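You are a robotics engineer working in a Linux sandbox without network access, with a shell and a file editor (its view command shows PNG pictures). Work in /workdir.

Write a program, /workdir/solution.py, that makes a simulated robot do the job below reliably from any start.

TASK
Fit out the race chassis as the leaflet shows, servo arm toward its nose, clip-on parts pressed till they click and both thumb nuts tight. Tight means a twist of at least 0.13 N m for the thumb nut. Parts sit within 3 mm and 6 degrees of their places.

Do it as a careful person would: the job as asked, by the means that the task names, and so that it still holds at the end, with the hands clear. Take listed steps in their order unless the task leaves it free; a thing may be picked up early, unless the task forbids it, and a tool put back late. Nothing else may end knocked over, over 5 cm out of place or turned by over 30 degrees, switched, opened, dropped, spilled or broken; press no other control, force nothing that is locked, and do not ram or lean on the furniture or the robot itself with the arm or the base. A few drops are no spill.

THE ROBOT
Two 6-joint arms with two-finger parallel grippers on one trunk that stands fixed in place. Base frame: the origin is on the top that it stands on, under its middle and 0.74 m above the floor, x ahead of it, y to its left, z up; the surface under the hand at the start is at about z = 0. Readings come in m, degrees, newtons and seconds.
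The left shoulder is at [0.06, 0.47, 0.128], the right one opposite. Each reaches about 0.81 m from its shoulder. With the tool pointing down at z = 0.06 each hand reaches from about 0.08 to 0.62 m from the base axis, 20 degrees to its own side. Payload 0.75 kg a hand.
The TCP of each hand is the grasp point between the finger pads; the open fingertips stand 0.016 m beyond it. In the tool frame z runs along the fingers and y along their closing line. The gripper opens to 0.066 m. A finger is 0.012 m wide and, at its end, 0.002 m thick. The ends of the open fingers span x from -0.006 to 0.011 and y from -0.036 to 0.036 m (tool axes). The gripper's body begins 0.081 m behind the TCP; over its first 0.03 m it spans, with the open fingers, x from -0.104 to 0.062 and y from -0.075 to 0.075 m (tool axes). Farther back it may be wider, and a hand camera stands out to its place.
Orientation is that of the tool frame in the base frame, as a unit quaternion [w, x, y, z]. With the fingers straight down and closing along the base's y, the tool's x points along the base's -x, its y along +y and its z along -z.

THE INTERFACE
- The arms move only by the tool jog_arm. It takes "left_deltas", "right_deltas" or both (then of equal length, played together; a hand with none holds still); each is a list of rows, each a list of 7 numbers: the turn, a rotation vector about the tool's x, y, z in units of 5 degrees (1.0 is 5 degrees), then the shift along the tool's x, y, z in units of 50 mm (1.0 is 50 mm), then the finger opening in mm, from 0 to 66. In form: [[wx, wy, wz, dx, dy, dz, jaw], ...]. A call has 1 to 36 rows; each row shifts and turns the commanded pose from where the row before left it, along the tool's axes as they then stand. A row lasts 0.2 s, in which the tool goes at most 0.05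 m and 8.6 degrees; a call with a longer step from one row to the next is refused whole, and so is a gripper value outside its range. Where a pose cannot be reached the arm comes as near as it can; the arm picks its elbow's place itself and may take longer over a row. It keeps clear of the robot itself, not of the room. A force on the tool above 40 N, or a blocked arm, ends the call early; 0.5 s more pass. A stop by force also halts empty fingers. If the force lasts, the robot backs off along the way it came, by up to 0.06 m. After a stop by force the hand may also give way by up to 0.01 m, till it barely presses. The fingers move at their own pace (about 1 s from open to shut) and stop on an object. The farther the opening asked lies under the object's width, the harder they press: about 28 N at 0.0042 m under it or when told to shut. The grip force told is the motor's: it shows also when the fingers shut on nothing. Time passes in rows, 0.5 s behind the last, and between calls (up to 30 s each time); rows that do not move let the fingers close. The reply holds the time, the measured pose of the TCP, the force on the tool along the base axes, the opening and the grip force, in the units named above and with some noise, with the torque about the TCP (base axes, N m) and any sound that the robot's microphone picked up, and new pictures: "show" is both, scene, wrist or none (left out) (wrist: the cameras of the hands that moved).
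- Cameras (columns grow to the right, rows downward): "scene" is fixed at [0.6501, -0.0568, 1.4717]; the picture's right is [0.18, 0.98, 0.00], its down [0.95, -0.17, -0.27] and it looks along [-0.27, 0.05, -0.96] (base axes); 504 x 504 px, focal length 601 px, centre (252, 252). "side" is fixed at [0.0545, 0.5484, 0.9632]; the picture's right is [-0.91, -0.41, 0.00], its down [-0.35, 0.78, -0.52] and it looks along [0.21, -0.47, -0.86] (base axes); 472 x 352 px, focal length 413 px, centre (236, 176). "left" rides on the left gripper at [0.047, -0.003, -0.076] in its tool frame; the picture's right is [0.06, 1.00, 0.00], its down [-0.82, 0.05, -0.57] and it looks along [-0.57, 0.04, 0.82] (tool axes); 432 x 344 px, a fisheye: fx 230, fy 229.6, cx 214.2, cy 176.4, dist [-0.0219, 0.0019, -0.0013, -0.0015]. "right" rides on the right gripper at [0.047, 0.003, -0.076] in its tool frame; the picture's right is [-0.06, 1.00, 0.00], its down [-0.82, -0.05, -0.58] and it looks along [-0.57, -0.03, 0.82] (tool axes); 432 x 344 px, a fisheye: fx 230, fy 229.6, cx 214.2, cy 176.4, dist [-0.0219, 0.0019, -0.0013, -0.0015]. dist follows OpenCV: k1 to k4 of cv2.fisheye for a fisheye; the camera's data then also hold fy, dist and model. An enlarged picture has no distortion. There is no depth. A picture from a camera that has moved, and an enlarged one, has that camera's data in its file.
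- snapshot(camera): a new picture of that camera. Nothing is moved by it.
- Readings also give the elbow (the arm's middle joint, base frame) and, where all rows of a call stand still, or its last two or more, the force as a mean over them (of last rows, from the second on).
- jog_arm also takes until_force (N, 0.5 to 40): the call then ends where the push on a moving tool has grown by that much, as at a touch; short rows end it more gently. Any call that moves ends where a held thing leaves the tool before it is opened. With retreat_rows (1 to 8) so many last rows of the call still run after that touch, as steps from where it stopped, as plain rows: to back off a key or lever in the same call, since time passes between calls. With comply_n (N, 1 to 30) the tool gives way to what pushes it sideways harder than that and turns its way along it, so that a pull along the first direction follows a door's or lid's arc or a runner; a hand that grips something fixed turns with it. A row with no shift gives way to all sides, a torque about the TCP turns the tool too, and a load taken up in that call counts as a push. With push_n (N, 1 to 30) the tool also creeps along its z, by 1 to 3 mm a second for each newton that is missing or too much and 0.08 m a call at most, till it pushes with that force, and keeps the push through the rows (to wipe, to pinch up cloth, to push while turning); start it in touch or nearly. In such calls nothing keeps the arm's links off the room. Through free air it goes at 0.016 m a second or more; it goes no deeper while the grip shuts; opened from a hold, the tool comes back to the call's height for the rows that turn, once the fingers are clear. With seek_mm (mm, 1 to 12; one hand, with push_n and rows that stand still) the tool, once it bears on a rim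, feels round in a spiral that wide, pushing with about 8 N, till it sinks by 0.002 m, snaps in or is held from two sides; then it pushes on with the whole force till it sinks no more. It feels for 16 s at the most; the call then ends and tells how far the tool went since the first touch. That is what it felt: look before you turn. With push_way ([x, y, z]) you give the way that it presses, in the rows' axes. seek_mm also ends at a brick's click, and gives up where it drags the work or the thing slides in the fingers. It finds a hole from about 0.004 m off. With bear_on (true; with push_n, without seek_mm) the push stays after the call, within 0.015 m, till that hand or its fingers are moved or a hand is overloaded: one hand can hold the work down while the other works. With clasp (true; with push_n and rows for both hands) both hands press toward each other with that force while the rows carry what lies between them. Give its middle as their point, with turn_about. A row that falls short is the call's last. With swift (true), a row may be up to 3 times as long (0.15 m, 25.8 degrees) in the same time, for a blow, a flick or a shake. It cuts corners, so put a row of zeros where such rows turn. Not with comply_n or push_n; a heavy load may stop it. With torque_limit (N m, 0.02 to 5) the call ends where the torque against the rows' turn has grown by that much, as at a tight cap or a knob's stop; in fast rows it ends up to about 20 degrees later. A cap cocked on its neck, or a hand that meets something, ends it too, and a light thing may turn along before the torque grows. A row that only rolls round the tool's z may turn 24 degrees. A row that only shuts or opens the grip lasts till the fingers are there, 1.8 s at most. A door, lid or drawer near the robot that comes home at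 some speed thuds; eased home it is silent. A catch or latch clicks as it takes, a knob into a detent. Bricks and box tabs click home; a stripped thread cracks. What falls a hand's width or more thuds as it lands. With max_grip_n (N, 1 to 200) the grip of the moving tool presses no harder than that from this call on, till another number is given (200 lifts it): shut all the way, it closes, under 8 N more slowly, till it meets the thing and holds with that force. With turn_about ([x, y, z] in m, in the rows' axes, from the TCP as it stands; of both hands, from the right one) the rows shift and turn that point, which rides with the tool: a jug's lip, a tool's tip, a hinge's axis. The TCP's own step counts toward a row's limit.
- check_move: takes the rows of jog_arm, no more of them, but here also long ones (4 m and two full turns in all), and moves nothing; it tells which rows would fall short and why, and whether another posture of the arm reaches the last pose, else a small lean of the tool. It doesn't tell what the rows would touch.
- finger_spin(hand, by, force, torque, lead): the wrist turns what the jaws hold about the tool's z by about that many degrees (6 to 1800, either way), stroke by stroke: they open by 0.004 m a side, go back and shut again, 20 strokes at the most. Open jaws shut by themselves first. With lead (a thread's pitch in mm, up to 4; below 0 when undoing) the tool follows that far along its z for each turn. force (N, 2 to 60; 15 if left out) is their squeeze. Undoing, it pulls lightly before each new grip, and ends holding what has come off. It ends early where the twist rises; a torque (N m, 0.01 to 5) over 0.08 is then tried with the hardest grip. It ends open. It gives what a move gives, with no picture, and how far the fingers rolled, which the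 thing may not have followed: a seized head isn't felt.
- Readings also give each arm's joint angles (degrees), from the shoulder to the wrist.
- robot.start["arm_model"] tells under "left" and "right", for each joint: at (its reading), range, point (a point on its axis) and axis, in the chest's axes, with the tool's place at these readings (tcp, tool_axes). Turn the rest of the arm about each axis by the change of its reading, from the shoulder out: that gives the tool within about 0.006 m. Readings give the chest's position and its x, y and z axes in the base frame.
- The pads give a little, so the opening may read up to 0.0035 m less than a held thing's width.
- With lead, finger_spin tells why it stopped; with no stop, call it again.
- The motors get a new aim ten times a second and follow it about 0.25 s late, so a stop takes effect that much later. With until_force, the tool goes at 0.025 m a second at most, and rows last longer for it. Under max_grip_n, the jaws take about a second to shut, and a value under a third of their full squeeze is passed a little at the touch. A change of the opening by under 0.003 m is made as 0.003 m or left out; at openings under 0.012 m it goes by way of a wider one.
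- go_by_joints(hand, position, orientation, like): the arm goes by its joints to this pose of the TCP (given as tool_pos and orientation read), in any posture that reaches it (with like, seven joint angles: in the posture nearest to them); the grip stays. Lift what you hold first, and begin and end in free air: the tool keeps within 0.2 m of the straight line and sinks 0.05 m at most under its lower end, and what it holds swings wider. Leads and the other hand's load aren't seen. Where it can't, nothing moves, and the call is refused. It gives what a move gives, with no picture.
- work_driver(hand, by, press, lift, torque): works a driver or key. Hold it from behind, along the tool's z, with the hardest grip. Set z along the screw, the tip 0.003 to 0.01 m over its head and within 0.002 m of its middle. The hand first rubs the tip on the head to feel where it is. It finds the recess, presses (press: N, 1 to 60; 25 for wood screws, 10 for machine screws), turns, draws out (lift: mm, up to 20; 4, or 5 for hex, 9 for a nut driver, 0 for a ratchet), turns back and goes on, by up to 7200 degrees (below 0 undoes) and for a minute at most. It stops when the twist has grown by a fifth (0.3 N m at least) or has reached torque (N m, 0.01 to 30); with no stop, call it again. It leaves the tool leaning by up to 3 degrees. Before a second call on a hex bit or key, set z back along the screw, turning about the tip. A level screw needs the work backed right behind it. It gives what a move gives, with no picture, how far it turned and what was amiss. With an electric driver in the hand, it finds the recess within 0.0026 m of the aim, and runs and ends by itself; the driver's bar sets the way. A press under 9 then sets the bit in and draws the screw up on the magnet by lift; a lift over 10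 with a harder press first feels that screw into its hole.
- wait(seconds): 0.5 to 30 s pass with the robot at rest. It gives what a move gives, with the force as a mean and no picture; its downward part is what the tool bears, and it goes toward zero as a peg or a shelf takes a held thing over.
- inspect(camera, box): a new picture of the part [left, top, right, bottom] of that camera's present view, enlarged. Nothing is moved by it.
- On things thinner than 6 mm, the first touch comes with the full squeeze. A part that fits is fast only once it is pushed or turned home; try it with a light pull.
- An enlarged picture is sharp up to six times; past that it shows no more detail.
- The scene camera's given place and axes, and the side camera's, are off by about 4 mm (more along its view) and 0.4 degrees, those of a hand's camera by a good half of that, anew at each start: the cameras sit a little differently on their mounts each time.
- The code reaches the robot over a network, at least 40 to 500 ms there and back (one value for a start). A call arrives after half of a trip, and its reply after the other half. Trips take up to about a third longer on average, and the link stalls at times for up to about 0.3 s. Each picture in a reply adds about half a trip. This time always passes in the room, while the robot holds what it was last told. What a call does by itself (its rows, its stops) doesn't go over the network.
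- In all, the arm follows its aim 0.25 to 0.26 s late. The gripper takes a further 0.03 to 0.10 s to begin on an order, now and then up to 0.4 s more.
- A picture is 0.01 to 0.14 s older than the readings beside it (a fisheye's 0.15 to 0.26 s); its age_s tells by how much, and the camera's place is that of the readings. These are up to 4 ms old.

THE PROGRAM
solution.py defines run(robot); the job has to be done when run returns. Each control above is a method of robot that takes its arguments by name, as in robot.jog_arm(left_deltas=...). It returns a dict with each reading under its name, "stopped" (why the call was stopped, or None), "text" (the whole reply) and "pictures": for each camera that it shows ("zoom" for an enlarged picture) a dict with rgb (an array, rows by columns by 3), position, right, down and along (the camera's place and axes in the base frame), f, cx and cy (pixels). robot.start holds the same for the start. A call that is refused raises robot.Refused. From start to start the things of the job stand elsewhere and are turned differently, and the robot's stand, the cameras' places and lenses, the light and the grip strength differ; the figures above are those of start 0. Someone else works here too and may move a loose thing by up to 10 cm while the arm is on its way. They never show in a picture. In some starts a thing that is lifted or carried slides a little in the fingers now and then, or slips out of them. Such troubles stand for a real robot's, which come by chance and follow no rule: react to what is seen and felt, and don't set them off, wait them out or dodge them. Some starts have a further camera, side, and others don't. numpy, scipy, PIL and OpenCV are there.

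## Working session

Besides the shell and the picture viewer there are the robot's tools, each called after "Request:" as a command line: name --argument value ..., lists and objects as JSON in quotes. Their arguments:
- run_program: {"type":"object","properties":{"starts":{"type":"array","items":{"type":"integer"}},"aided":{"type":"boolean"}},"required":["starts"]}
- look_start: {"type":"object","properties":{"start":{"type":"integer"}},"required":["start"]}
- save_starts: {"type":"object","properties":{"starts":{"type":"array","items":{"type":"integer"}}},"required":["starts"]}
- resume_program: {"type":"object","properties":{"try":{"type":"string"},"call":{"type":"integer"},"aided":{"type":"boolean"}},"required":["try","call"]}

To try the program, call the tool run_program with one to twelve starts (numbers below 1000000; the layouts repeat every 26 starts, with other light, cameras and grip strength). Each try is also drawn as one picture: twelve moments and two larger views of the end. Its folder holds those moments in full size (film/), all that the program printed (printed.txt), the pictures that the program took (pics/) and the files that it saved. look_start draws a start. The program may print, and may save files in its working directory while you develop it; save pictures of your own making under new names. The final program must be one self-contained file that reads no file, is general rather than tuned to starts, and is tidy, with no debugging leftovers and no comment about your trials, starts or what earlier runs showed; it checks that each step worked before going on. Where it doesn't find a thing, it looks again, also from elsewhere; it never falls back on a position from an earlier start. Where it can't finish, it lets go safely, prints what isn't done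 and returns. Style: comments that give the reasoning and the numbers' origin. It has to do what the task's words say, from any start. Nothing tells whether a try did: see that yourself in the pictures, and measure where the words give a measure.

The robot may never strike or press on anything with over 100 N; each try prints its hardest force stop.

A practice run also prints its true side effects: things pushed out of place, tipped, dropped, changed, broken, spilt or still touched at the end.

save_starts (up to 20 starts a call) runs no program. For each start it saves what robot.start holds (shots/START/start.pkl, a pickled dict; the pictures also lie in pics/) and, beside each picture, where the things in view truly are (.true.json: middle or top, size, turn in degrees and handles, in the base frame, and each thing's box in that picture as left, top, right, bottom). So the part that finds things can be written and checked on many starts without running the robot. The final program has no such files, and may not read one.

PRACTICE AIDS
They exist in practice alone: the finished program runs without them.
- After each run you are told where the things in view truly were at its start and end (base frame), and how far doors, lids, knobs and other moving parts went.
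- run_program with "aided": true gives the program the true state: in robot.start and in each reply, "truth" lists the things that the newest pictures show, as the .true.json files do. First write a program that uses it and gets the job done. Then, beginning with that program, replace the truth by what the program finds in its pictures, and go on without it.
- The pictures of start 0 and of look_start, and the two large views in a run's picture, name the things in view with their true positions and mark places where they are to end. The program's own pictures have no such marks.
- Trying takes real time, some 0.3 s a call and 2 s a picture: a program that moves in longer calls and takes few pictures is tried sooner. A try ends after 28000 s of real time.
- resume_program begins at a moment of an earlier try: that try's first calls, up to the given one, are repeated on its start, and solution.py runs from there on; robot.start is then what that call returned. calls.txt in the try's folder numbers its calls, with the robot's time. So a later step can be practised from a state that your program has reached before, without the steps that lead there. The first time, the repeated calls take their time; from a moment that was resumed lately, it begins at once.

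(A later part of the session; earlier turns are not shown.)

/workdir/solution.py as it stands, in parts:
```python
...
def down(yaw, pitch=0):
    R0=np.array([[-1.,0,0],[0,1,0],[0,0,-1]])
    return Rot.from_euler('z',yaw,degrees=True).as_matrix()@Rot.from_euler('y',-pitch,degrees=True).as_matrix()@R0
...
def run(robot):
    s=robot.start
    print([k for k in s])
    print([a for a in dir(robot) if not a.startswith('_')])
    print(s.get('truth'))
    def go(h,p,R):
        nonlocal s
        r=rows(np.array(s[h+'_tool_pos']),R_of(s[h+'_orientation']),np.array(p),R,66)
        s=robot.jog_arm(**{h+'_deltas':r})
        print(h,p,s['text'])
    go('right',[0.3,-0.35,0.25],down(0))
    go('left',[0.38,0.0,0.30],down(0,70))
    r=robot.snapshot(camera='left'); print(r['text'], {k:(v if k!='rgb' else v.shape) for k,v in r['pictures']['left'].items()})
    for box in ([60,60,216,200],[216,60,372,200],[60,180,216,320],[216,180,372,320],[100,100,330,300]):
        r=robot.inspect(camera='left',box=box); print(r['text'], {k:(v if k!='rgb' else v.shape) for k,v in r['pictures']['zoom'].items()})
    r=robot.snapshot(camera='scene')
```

Request:
run_program --starts '[0]' --aided true

```text
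start 0: the program ran to its end; ended at 8 s after 9 calls; force stops 0; side effects: none; picture: runs/003_start0/film.png
truly, at the start (base frame, m): steering servo middle [0.257, 0.241, 0.028], turned 24.0 degrees; radio receiver middle [0.286, 0.314, 0.014], turned -117.0 degrees; speed controller middle [0.524, 0.297, 0.016], turned -174.0 degrees; brushless motor middle [0.235, -0.381, 0.024], turned -89.0 degrees; race battery middle [0.251, -0.297, 0.019], turned -89.0 degrees; battery brace middle [0.449, -0.406, 0.014], turned 69.0 degrees; buggy wing middle [0.455, -0.309, 0.02], turned 98.0 degrees; servo arm middle [0.451, 0.237, 0.013], turned -45.0 degrees; receiver cover middle [0.276, 0.388, 0.016], turned 85.0 degrees; cooling fan middle [0.463, 0.385, 0.012], turned 95.0 degrees; heat sink middle [0.331, -0.398, 0.022], turned 128.0 degrees; thumb nut middle [0.512, 0.247, 0.013], turned -73.0 degrees; thumb nut middle [0.438, 0.295, 0.013], turned -30.0 degrees; wing clamp middle [0.363, 0.274, 0.013], turned -139.0 degrees; race chassis middle [0.375, -0.015, 0.052], turned -90.0 degrees; set-up jig middle [0.375, -0.004, 0.007], turned -90.0 degrees
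truly, at the end (base frame, m): steering servo middle [0.257, 0.241, 0.028], turned 24.0 degrees; radio receiver middle [0.286, 0.314, 0.014], turned -117.0 degrees; speed controller middle [0.524, 0.297, 0.016], turned -174.0 degrees; brushless motor middle [0.235, -0.381, 0.024], turned -89.0 degrees; race battery middle [0.251, -0.297, 0.019], turned -89.0 degrees; battery brace middle [0.449, -0.406, 0.014], turned 69.0 degrees; buggy wing middle [0.455, -0.309, 0.02], turned 98.0 degrees; servo arm middle [0.451, 0.237, 0.013], turned -45.0 degrees; receiver cover middle [0.276, 0.388, 0.016], turned 85.0 degrees; cooling fan middle [0.463, 0.385, 0.012], turned 95.0 degrees; heat sink middle [0.331, -0.398, 0.022], turned 128.0 degrees; thumb nut middle [0.512, 0.247, 0.013], turned -73.0 degrees; thumb nut middle [0.438, 0.295, 0.013], turned -30.0 degrees; wing clamp middle [0.363, 0.274, 0.013], turned -139.0 degrees; motor parts board middle [0.356, -0.33, 0.008], turned -89.0 degrees; race chassis middle [0.375, -0.015, 0.052], turned -90.0 degrees
.2]
left_gripper_width: 0.0661
left_grip_force: 0.1
left_joint angles: [74.2, 25.9, 0.0, 63.6, -68.7, 75.3, 84.5]
left_elbow: [0.1099, 0.292, 0.3719]
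right_tool_pos: [0.3013, -0.3497, 0.2489]
right_orientation: [-0.003, 0.001, 1.0, 0.002]
right_contact_force: [7.8, 4.6, 3.7]
right_ft_torque: [-0.1, 0.09, -0.02]
right_gripper_width: 0.0661
right_grip_force: 0.0
right_joint angles: [26.3, -16.7, 0.0, 103.7, 0.3, 93.3, 26.4]
right_elbow: [0.0341, -0.483, 0.4319]
left joints allow a turn about the tool's z of: [260.0, -90.0]
chest position: [-0.0001, -0.0001, 0.1281]
chest axes: [[1.0, 0.0, 0.0], [0.0, 1.0, 0.0], [0.0, 0.0, 1.0]]
taken {'position': array([0.293 , 0.    , 0.2853]), 'right': array([-0.0233,  0.9976, -0.0643]), 'down': array([-0.2598,  0.0561,  0.964 ]), 'along': array([0.9653, 0.0391, 0.258 ]), 'f': 230.0, 'cx': 214.2, 'cy': 176.4, 'fy': 229.6, 'dist': array([-0.0219,  0.0019, -0.0013, -0.0015]), 'model': 'fisheye', 'age_s': 0.203, 'rgb': (344, 432, 3)}
2.03 times; it has an f, cx and cy of its own {'position': array([0.293 , 0.    , 0.2853]), 'right': array([-0.0231,  0.9977, -0.0641]), 'down': array([-0.26  ,  0.0559,  0.9639]), 'along': array([0.9653, 0.0389, 0.2581]), 'f': 467.5, 'cx': 427.7, 'cy': 348.6, 'age_s': 0.201, 'rgb': (432, 432, 3)}
2.00 times; it has an f, cx and cy of its own {'position': array([0.293 , 0.    , 0.2852]), 'right': array([-0.023 ,  0.9977, -0.064 ]), 'down': array([-0.26  ,  0.0559,  0.9639]), 'along': array([0.9653, 0.0388, 0.2582]), 'f': 459.5, 'cx': -3.9, 'cy': 348.1, 'age_s': 0.192, 'rgb': (432, 432, 3)}
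1.88 times; it has an f, cx and cy of its own {'position': array([ 2.930e-01, -1.000e-04,  2.851e-01]), 'right': array([-0.0229,  0.9977, -0.0639]), 'down': array([-0.26  ,  0.0558,  0.964 ]), 'along': array([0.9653, 0.0386, 0.2582]), 'f': 431.9, 'cx': 427.8, 'cy': 12.7, 'age_s': 0.187, 'rgb': (432, 432, 3)}
1.84 times; it has an f, cx and cy of its own {'position': array([ 2.93e-01, -1.00e-04,  2.85e-01]), 'right': array([-0.0228,  0.9977, -0.0637]), 'down': array([-0.26  ,  0.0557,  0.964 ]), 'along': array([0.9653, 0.0384, 0.2582]), 'f': 423.6, 'cx': -3.6, 'cy': 14.1, 'age_s': 0.185, 'rgb': (432, 432, 3)}
1.50 times; it has an f, cx and cy of its own {'position': array([ 2.93e-01, -2.00e-04,  2.85e-01]), 'right': array([-0.0226,  0.9977, -0.0636]), 'down': array([-0.26  ,  0.0556,  0.964 ]), 'along': array([0.9653, 0.0383, 0.2582]), 'f': 345.2, 'cx': 213.9, 'cy': 165.6, 'age_s': 0.186, 'rgb': (432, 432, 3)}
```

```bash
cd /workdir; ls -R runs/003_start0; head -c 5000 runs/003_start0/printed.txt; cat runs/003_start0/calls.txt | cut -c1-300
```

```text
runs/003_start0:
calls.txt
film
film.png
pics
printed.txt
solution.py

runs/003_start0/film:
00_0s.png
01_0s.png
02_5s.png
03_5s.png
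04_5s.png
05_5s.png
06_8s.png
07_8s.png
08_8s.png
09_8s.png
10_8s.png
11_8s.png

runs/003_start0/pics:
000_left.json
000_left.png
000_right.json
000_right.png
000_scene.json
000_scene.png
000_side.json
000_side.png
004_left.json
004_left.png
005_zoom.json
005_zoom.png
006_zoom.json
006_zoom.png
007_zoom.json
007_zoom.png
008_zoom.json
008_zoom.png
009_zoom.json
009_zoom.png
010_scene.json
010_scene.png
['stopped', 'text', 'clock', 'left_tool_pos', 'left_orientation', 'left_contact_force', 'left_ft_torque', 'left_gripper_width', 'left_grip_force', 'left_joint angles', 'left_elbow', 'right_tool_pos', 'right_orientation', 'right_contact_force', 'right_ft_torque', 'right_gripper_width', 'right_grip_force', 'right_joint angles', 'right_elbow', 'chest position', 'chest axes', 'truth', 'pictures', 'arm_model']
['Refused', 'start']
[{'name': 'steering servo', 'centre': [0.257, 0.241, 0.028], 'size': [0.02, 0.054, 0.044], 'yaw': 24.0, 'tilt': 0, 'foot_top_z': [0.006, 0.05]}, {'name': 'radio receiver', 'centre': [0.286, 0.314, 0.014], 'size': [0.034, 0.024, 0.016], 'yaw': -117.0, 'tilt': 0, 'foot_top_z': [0.006, 0.022]}, {'name': 'speed controller', 'centre': [0.524, 0.297, 0.016], 'size': [0.04, 0.037, 0.022], 'yaw': -174.0, 'tilt': 13, 'foot_top_z': [0.0, 0.031]}, {'name': 'brushless motor', 'centre': [0.235, -0.381, 0.024], 'size': [0.036, 0.065, 0.036], 'yaw': -89.0, 'tilt': 3, 'foot_top_z': [0.005, 0.043]}, {'name': 'race battery', 'centre': [0.251, -0.297, 0.019], 'size': [0.047, 0.096, 0.025], 'yaw': -89.0, 'tilt': 0, 'foot_top_z': [0.006, 0.031]}, {'name': 'battery brace', 'centre': [0.449, -0.406, 0.014], 'size': [0.018, 0.14, 0.015], 'yaw': 69.0, 'tilt': 0, 'foot_top_z': [0.006, 0.021]}, {'name': 'buggy wing', 'centre': [0.455, -0.309, 0.02], 'size': [0.056, 0.154, 0.028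], 'yaw': 98.0, 'tilt': 0, 'foot_top_z': [0.006, 0.034]}, {'name': 'servo arm', 'centre': [0.451, 0.237, 0.013], 'size': [0.032, 0.016, 0.013], 'yaw': -45.0, 'tilt': 0, 'foot_top_z': [0.006, 0.019]}, {'name': 'receiver cover', 'centre': [0.276, 0.388, 0.016], 'size': [0.048, 0.038, 0.021], 'yaw': 85.0, 'tilt': 12, 'foot_top_z': [0.0, 0.032]}, {'name': 'cooling fan', 'centre': [0.463, 0.385, 0.012], 'size': [0.03, 0.03, 0.011], 'yaw': 95.0, 'tilt': 0, 'foot_top_z': [0.006, 0.017]}, {'name': 'heat sink', 'centre': [0.331, -0.398, 0.022], 'size': [0.044, 0.028, 0.032], 'yaw': 128.0, 'tilt': 0, 'foot_top_z': [0.006, 0.038]}, {'name': 'thumb nut', 'centre': [0.512, 0.247, 0.013], 'size': [0.019, 0.019, 0.013], 'yaw': -73.0, 'tilt': 0, 'foot_top_z': [0.006, 0.019]}, {'name': 'thumb nut', 'centre': [0.438, 0.295, 0.013], 'size': [0.019, 0.019, 0.013], 'yaw': -30.0, 'tilt': 0, 'foot_top_z': [0.006, 0.019]}, {'name': 'wing clamp', 'centre': [0.363, 0.274, 0.013], 'size': [0.016, 0.052, 0.014], 'yaw': -139.0, 'tilt': 0, 'foot_top_z': [0.006, 0.02]}, {'name': 'race chassis', 'centre': [0.375, -0.015, 0.052], 'size': [0.394, 0.246, 0.094], 'yaw': -90.0, 'tilt': 0, 'foot_top_z': [0.005, 0.099]}, {'name': 'set-up jig', 'centre': [0.375, -0.004, 0.007], 'size': [0.36, 0.264, 0.014], 'yaw': -90.0, 'tilt': 0, 'foot_top_z': [0.0, 0.014]}]
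right [0.3, -0.35, 0.25] clock: 2.8
left_tool_pos: [0.2666, 0.1147, 0.2888]
left_orientation: [-0.003, 0.001, 1.0, 0.005]
left_contact_force: [2.4, -1.9, 2.4]
left_ft_torque: [0.13, 0.17, -0.02]
left_gripper_width: 0.0661
left_grip_force: 0.0
left_joint angles: [59.8, 12.8, 0.0, 61.5, 0.0, 106.3, 59.7]
left_elbow: [0.1228, 0.3619, 0.407]
right_tool_pos: [0.3021, -0.3488, 0.2492]
right_orientation: [-0.003, 0.002, 1.0, 0.002]
right_contact_force: [7.7, 4.7, 3.4]
right_ft_torque: [0.03, -0.18, -0.05]
right_gripper_width: 0.0661
right_grip_force: 0.1
right_joint angles: [26.4, -16.5, 0.0, 103.4, 0.3, 93.3, 26.5]
right_elbow: [0.0352, -0.4829, 0.4329]
right joints allow a turn about the tool's z of: [150.0, -200.0]
chest position: [-0.0001, -0.0001, 0.1281]
chest axes: [[1.0, 0.0, 0.0], [0.0, 1.0, 0.0], [0.0, 0.0, 1.0]]
left [0.38, 0.0, 0.3] clock: 5.4
left_tool_pos: [0.3794, 0.0037, 0.3046]
left_orientation: [0.571, -0.005, 0.821, -0.004]
left_contact_force: [-0.5, 0.8, 2.1]
left_ft_torque: [0.05, 0.1, 0.2]
left_gripper_width: 0.0661
left_grip_force: 0.1
left_joint angles: [74.2, 25.9, 0.0, 63.6, -68.7, 75.3, 84.5]
left_elbow: [0.1099, 0.292, 0.3719]
right_tool_pos: [0.3013, -0.3497, 0.2489]
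right_orientation: [-0.003, 0.001, 1.0, 0.002]
right_contact_force: [7.8, 4.6, 3.7]
right_ft_torque: [-0.1, 0.09, -0.02]
right_gripper_width: 0.0661
right_grip_force: 0.0
right_joint angles: [26.3, -16.7, 0.0, 103.7, 0.3, 93.3, 26.4]
right_elbow: [0.0341, -0.483, 0.4319]
left joints allow a turn about the tool's z of: [260.0, -90.0]
chest position: [-0.0001, -0.0001, 0.1281]
chest axes: [[1.0, 0.0, 0.0], [0.0, 1.0, 0.0], [0.0, 0.0, 1.0]]
taken {'position': array([0.293 , 0.    , 0.2853]), 'right': array([-0.0233,  0.9976, -0.0643]), 'down': array([-0.2598,  0.0561,  0.964 ]), 'along': array([0.9653, 0.0391, 0.258 ]), 'f': 230.0, 'cx': 214.2, 'cy': 176.4, 'fy': 229.6, 'dist': array([-0.0219,  0.0019, -0.0013, -0.0015]), 'model': 'fisheye', 'age_s': 0.203, 'rgb': (344, 432, 3)}
2.03 times; it has an f, cx and cy of its own {'position': array([0.293 , 0.    , 0.2853]), 'right': array([-0.0231,  0.9977, -0.0641]), 'down': array([-0.26  ,  0.0559,  0.9639]), 'along': array([0.9653, 0.0389, 0.2581]), 'f': 467.5, 'cx': 427.7, 'cy': 348.6, 'age_s1 2.8 s jog_arm
2 5.4 s jog_arm
3 5.7 s snapshot
4 6.1 s inspect
5 6.5 s inspect
6 7.0 s inspect
7 7.4 s inspect
8 7.8 s inspect
9 8.2 s snapshot
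```

View /workdir/runs/003_start0/film.png

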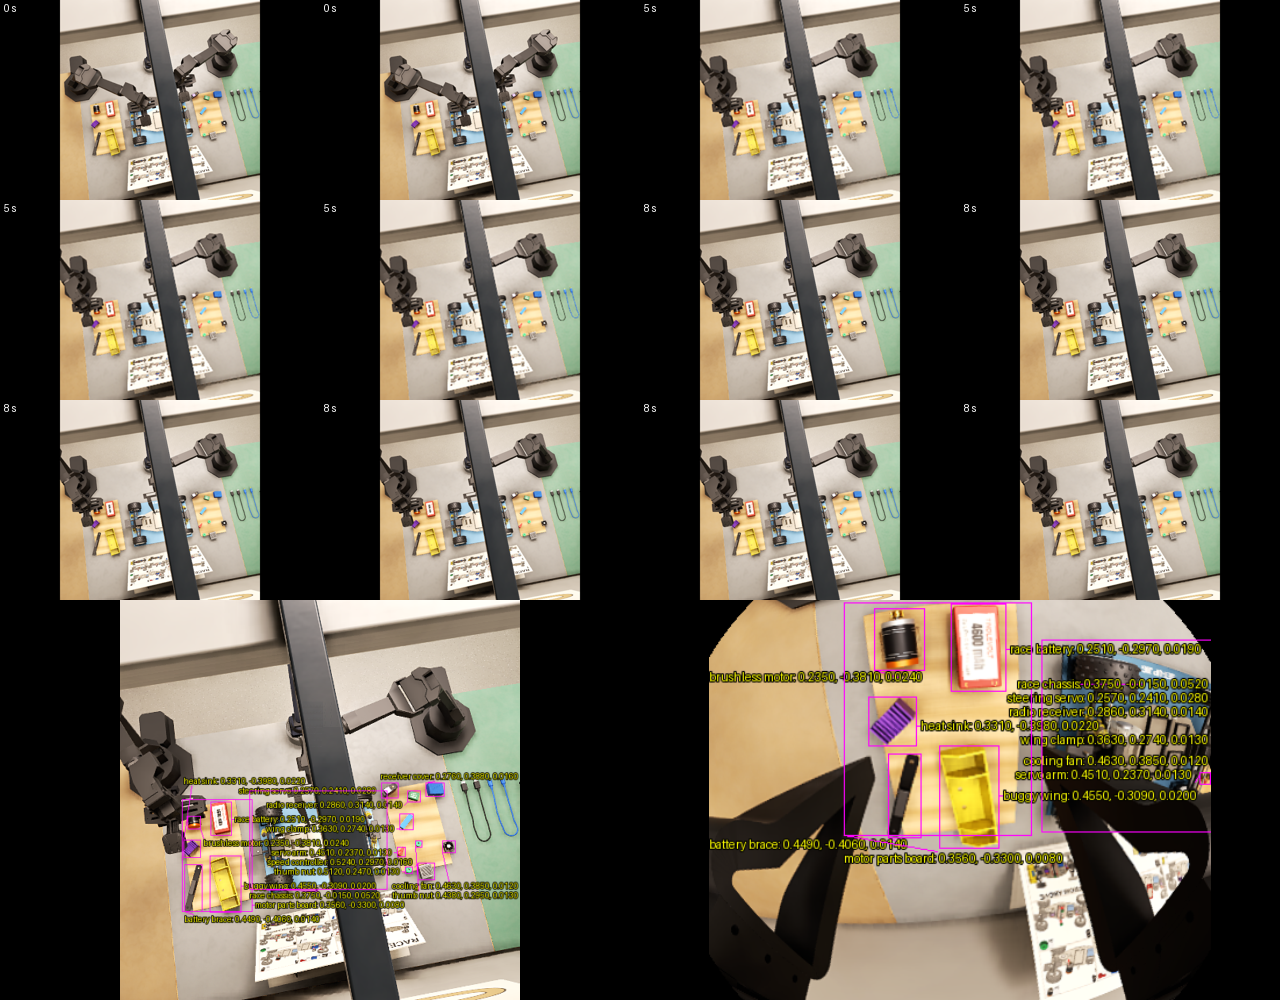

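```bash
cd /workdir; cat > tools.py <<'E'
import cv2, numpy as np, sys, glob
def montage(files, out='pics/m.png', cols=3, size=None, rot=False, label=True):
    ims=[]
    for f in files:
        im=cv2.imread(f) if isinstance(f,str) else f.copy()
        if rot: im=np.ascontiguousarray(im[::-1,::-1])
        if size: 
            k=size/max(im.shape[:2]); im=cv2.resize(im,None,fx=k,fy=k,interpolation=cv2.INTER_CUBIC if k>1 else cv2.INTER_AREA)
        if label and isinstance(f,str): cv2.putText(im,f.split('/')[-1][:-4],(3,12),0,0.4,(0,0,255),1)
        ims.append(im)
    H=max(i.shape[0] for i in ims);W=max(i.shape[1] for i in ims)
    cols=min(cols,len(ims))
    rows=(len(ims)+cols-1)//cols
    M=np.zeros((rows*H,cols*W,3),np.uint8)
    for k,i in enumerate(ims): M[k//cols*H:k//cols*H+i.shape[0],k%cols*W:k%cols*W+i.shape[1]]=i
    cv2.imwrite(out,M)
if __name__=='__main__':
    import argparse
    a=argparse.ArgumentParser();a.add_argument('f',nargs='+');a.add_argument('-c',type=int,default=3);a.add_argument('-s',type=int,default=None);a.add_argument('-r',action='store_true');a.add_argument('-o',default='pics/m.png')
    a=a.parse_args();montage(a.f,a.o,a.c,a.s,a.r)
E
python3 tools.py runs/003_start0/pics/00[4-5]*.png -r
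```

```text
(no output)
```

View /workdir/pics/m.png

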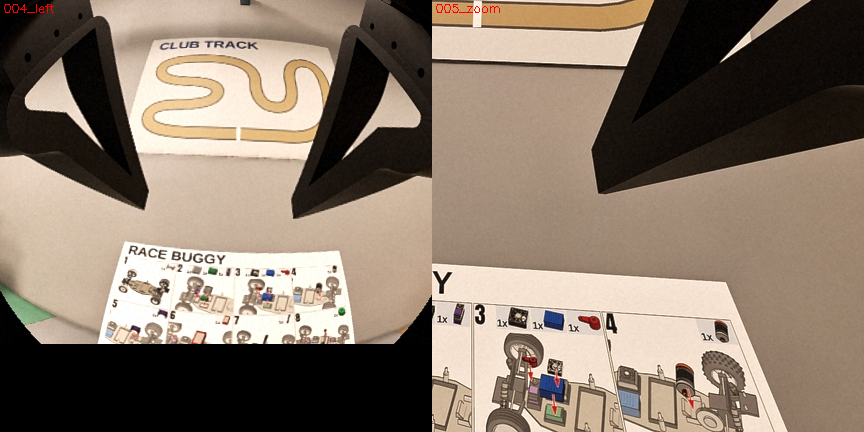

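```bash
cd /workdir; python3 - <<'E'
s=open('solution.py').read()
s=s[:s.index("    go('right'")]
s=s.replace("print(h,p,s['text'])","pass").replace("print(s.get('truth'))","")
s+='''    go('right',[0.3,-0.35,0.25],down(0))
    go('left',[0.44,0.0,0.25],down(0,42))
    r=robot.snapshot(camera='left')
    for j in range(3,-1,-1):
      for i in range(3,-1,-1):
        x=80+i*66;y=40+j*52
        r=robot.inspect(camera='left',box=[x,y,x+72,y+72])
'''
open('solution.py','w').write(s)
E
```

```text
(no output)
```

Request:
run_program --starts '[0]'

```text
start 0: the program ran to its end; ended at 12 s after 19 calls; force stops 0; side effects: none; picture: runs/004_start0/film.png
truly, at the start (base frame, m): steering servo middle [0.257, 0.241, 0.028], turned 24.0 degrees; radio receiver middle [0.286, 0.314, 0.014], turned -117.0 degrees; speed controller middle [0.524, 0.297, 0.016], turned -174.0 degrees; brushless motor middle [0.235, -0.381, 0.024], turned -89.0 degrees; race battery middle [0.251, -0.297, 0.019], turned -89.0 degrees; battery brace middle [0.449, -0.406, 0.014], turned 69.0 degrees; buggy wing middle [0.455, -0.309, 0.02], turned 98.0 degrees; servo arm middle [0.451, 0.237, 0.013], turned -45.0 degrees; receiver cover middle [0.276, 0.388, 0.016], turned 85.0 degrees; cooling fan middle [0.463, 0.385, 0.012], turned 95.0 degrees; heat sink middle [0.331, -0.398, 0.022], turned 128.0 degrees; thumb nut middle [0.512, 0.247, 0.013], turned -73.0 degrees; thumb nut middle [0.438, 0.295, 0.013], turned -30.0 degrees; wing clamp middle [0.363, 0.274, 0.013], turned -139.0 degrees; race chassis middle [0.375, -0.015, 0.052], turned -90.0 degrees; set-up jig middle [0.375, -0.004, 0.007], turned -90.0 degrees
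truly, at the end (base frame, m): steering servo middle [0.257, 0.241, 0.028], turned 24.0 degrees; radio receiver middle [0.286, 0.314, 0.014], turned -117.0 degrees; speed controller middle [0.524, 0.297, 0.016], turned -174.0 degrees; brushless motor middle [0.235, -0.381, 0.024], turned -89.0 degrees; race battery middle [0.251, -0.297, 0.019], turned -89.0 degrees; battery brace middle [0.449, -0.406, 0.014], turned 69.0 degrees; buggy wing middle [0.455, -0.309, 0.02], turned 98.0 degrees; servo arm middle [0.451, 0.237, 0.013], turned -45.0 degrees; receiver cover middle [0.276, 0.388, 0.016], turned 85.0 degrees; cooling fan middle [0.463, 0.385, 0.012], turned 95.0 degrees; heat sink middle [0.331, -0.398, 0.022], turned 128.0 degrees; thumb nut middle [0.512, 0.247, 0.013], turned -73.0 degrees; thumb nut middle [0.438, 0.295, 0.013], turned -30.0 degrees; wing clamp middle [0.363, 0.274, 0.013], turned -139.0 degrees; race chassis middle [0.375, -0.015, 0.052], turned -90.0 degrees; motor parts board middle [0.356, -0.33, 0.008], turned -89.0 degrees
['stopped', 'text', 'clock', 'left_tool_pos', 'left_orientation', 'left_contact_force', 'left_ft_torque', 'left_gripper_width', 'left_grip_force', 'left_joint angles', 'left_elbow', 'right_tool_pos', 'right_orientation', 'right_contact_force', 'right_ft_torque', 'right_gripper_width', 'right_grip_force', 'right_joint angles', 'right_elbow', 'chest position', 'chest axes', 'pictures', 'arm_model']
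['Refused', 'start']
```

```bash
cd /workdir; cat >> tools.py <<'E'
E
python3 - <<'E'
import cv2, json, glob, numpy as np
fs=sorted(glob.glob('runs/004_start0/pics/*zoom.png'))
F=1380;W=1900;H=1700;CX=950;CY=950
M=np.zeros((H,W,3),np.uint8)
for f in fs:
    j=json.load(open(f[:-3]+'json'));im=cv2.imread(f)
    k=F/j['f']
    A=np.array([[k,0,CX-k*j['cx']],[0,k,CY-k*j['cy']]])
    w=cv2.warpAffine(im,A,(W,H),flags=cv2.INTER_CUBIC);m=cv2.warpAffine(np.ones(im.shape[:2],np.uint8),A,(W,H),flags=cv2.INTER_NEAREST)
    m=cv2.erode(m,np.ones((5,5)))
    M[m>0]=w[m>0]
cv2.imwrite('pics/leaflet.png',M[::-1,::-1])
E
```

```text
(no output)
```

View /workdir/pics/leaflet.png

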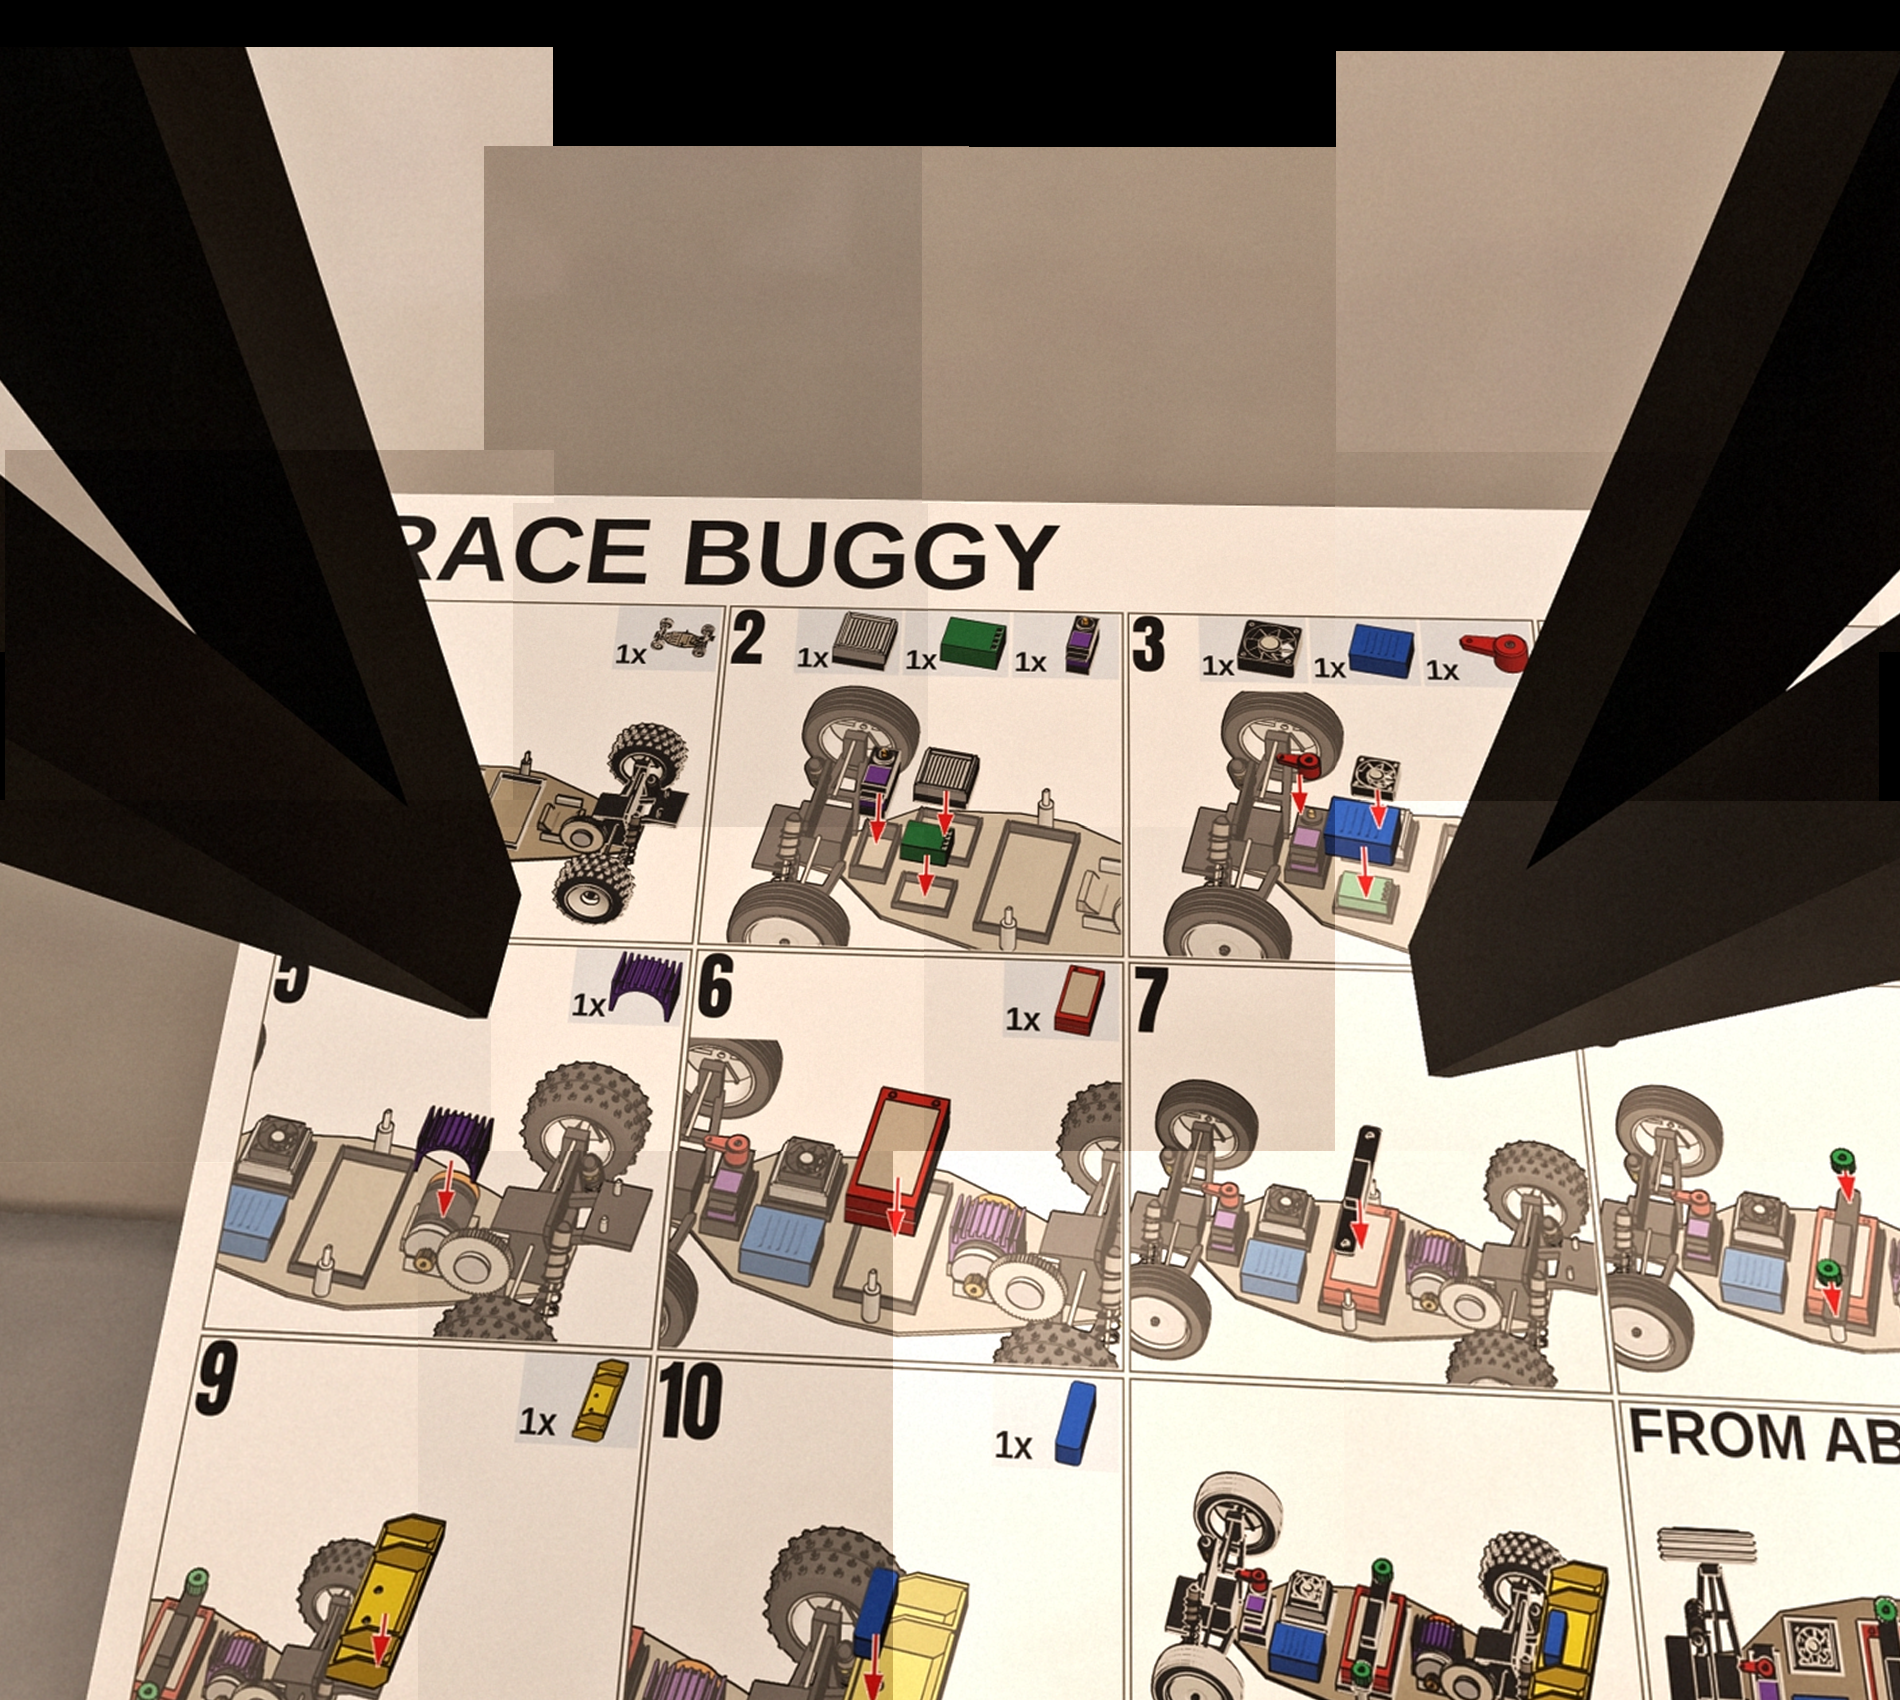

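```bash
cd /workdir; cat > base0.py <<'E'
import numpy as np, pickle
from scipy.spatial.transform import Rotation as Rot
def R_of(q): return Rot.from_quat([q[1],q[2],q[3],q[0]]).as_matrix()
def down(yaw, pitch=0):
    R0=np.array([[-1.,0,0],[0,1,0],[0,0,-1]])
    return Rot.from_euler('z',yaw,degrees=True).as_matrix()@Rot.from_euler('y',-pitch,degrees=True).as_matrix()@R0
def rows(p0,R0,p1,R1,jaw,step=0.04):
    rv=Rot.from_matrix(R0.T@R1).as_rotvec()
    n=int(max(1,np.ceil(np.linalg.norm(p1-p0)/step),np.ceil(np.degrees(np.linalg.norm(rv))/8)))
    out=[];R=R0
    for i in range(n):
        d=R.T@(p1-p0)/n
        out.append(list(np.degrees(rv/n)/5)+list(d/0.05)+[jaw]); R=R@Rot.from_rotvec(rv/n).as_matrix()
    return out
def proj(c,P):
    d=np.array(P)-c['position'];x,y,z=d@c['right'],d@c['down'],d@c['along']
    r=np.hypot(x,y);th=np.arctan2(r,z);k=c['dist']
    td=th*(1+k[0]*th**2+k[1]*th**4+k[2]*th**6+k[3]*th**8)
    return np.array([c['cx']+c['f']*td*x/r,c['cy']+c['fy']*td*y/r]),np.linalg.norm(d)
class X:
    def __init__(s,robot): s.r=robot;s.s=robot.start;s.cam={}
    def pose(s,h): return np.array(s.s[h+'_tool_pos']),R_of(s.s[h+'_orientation'])
    def go(s,h,p,R,jaw=66,**k):
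        s.s=s.r.jog_arm(**{h+'_deltas':rows(*s.pose(h),np.array(p),R,jaw)},**k)
        if s.s['stopped']: print('STOP',s.s['stopped'])
    def snap(s,h):
        s.cam[h]=s.r.snapshot(camera=h)['pictures'][h];return s.cam[h]
    def zoom(s,h,P,size):
        c=s.cam[h];u,d=proj(c,P);w=max(36,c['f']*size/2/d)
        H,W=c['rgb'].shape[:2]
        u=np.clip(u,[w,w],[W-w,H-w])
        return s.r.inspect(camera=h,box=[int(u[0]-w),int(u[1]-w),int(u[0]+w),int(u[1]+w)])['pictures']['zoom']
    def view(s,h,P,yaw,pitch,dist,off=12):
        # camera at dist from P; P seen 'off' degrees above the picture's middle
        R=down(yaw,pitch);a=np.radians(35-off)
        al=R@np.array([-np.sin(a),0,np.cos(a)])
        s.go(h,np.array(P)-al*dist-R@np.array([0.047,0,-0.076]),R)
        return s.snap(h)
E
cat base0.py > solution.py; cat >> solution.py <<'E'
def run(robot):
    x=X(robot)
    x.go('right',[0.3,-0.35,0.25],down(0))
    x.go('left',[0.46,-0.06,0.22],down(0,45));c=x.snap('left')
    for b in ([70,0,170,100],[150,0,250,100],[240,0,340,100],[70,60,170,160]):
        robot.inspect(camera='left',box=b)
    x.go('left',[0.46,-0.12,0.27],down(0,55));c=x.snap('left')
    robot.inspect(camera='left',box=[150,60,250,160])
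    for y in (-0.14,-0.06,0.0,0.07):
        P=[0.375,y,0.03]
        x.view('left',P,0,-23,0.22)
        x.zoom('left',P,0.12)
        x.zoom('left',P,0.2)
E
```

```text
(no output)
```

Request:
run_program --starts '[0]'

```text
start 0: the program ran to its end; ended at 18 s after 26 calls; force stops 0; side effects: none; picture: runs/005_start0/film.png
truly, at the start (base frame, m): steering servo middle [0.257, 0.241, 0.028], turned 24.0 degrees; radio receiver middle [0.286, 0.314, 0.014], turned -117.0 degrees; speed controller middle [0.524, 0.297, 0.016], turned -174.0 degrees; brushless motor middle [0.235, -0.381, 0.024], turned -89.0 degrees; race battery middle [0.251, -0.297, 0.019], turned -89.0 degrees; battery brace middle [0.449, -0.406, 0.014], turned 69.0 degrees; buggy wing middle [0.455, -0.309, 0.02], turned 98.0 degrees; servo arm middle [0.451, 0.237, 0.013], turned -45.0 degrees; receiver cover middle [0.276, 0.388, 0.016], turned 85.0 degrees; cooling fan middle [0.463, 0.385, 0.012], turned 95.0 degrees; heat sink middle [0.331, -0.398, 0.022], turned 128.0 degrees; thumb nut middle [0.512, 0.247, 0.013], turned -73.0 degrees; thumb nut middle [0.438, 0.295, 0.013], turned -30.0 degrees; wing clamp middle [0.363, 0.274, 0.013], turned -139.0 degrees; race chassis middle [0.375, -0.015, 0.052], turned -90.0 degrees; set-up jig middle [0.375, -0.004, 0.007], turned -90.0 degrees
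truly, at the end (base frame, m): steering servo middle [0.257, 0.241, 0.028], turned 24.0 degrees; radio receiver middle [0.286, 0.314, 0.014], turned -117.0 degrees; speed controller middle [0.524, 0.297, 0.016], turned -174.0 degrees; brushless motor middle [0.235, -0.381, 0.024], turned -89.0 degrees; race battery middle [0.251, -0.297, 0.019], turned -89.0 degrees; battery brace middle [0.449, -0.406, 0.014], turned 69.0 degrees; buggy wing middle [0.455, -0.309, 0.02], turned 98.0 degrees; servo arm middle [0.451, 0.237, 0.013], turned -45.0 degrees; receiver cover middle [0.276, 0.388, 0.016], turned 85.0 degrees; cooling fan middle [0.463, 0.385, 0.012], turned 95.0 degrees; heat sink middle [0.331, -0.398, 0.022], turned 128.0 degrees; thumb nut middle [0.512, 0.247, 0.013], turned -73.0 degrees; thumb nut middle [0.438, 0.295, 0.013], turned -30.0 degrees; wing clamp middle [0.363, 0.274, 0.013], turned -139.0 degrees; race chassis middle [0.375, -0.015, 0.052], turned -90.0 degrees; set-up jig middle [0.375, -0.004, 0.007], turned -90.0 degrees
```

```bash
cd /workdir; ls runs/005_start0/pics/*.png; python3 tools.py $(ls runs/005_start0/pics/*zoom.png | head -5) -r -s 600; python3 tools.py $(ls runs/005_start0/pics/*zoom.png | tail -8) -r -s 500 -c 4 -o pics/m2.png
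```

```text
runs/005_start0/pics/000_left.png
runs/005_start0/pics/000_right.png
runs/005_start0/pics/000_scene.png
runs/005_start0/pics/000_side.png
runs/005_start0/pics/003_left.png
runs/005_start0/pics/004_zoom.png
runs/005_start0/pics/005_zoom.png
runs/005_start0/pics/007_zoom.png
runs/005_start0/pics/008_zoom.png
runs/005_start0/pics/010_left.png
runs/005_start0/pics/011_zoom.png
runs/005_start0/pics/013_left.png
runs/005_start0/pics/014_zoom.png
runs/005_start0/pics/015_zoom.png
runs/005_start0/pics/018_left.png
runs/005_start0/pics/019_zoom.png
runs/005_start0/pics/020_zoom.png
runs/005_start0/pics/022_left.png
runs/005_start0/pics/023_zoom.png
runs/005_start0/pics/024_zoom.png
runs/005_start0/pics/027_left.png
runs/005_start0/pics/028_zoom.png
runs/005_start0/pics/029_zoom.png
```

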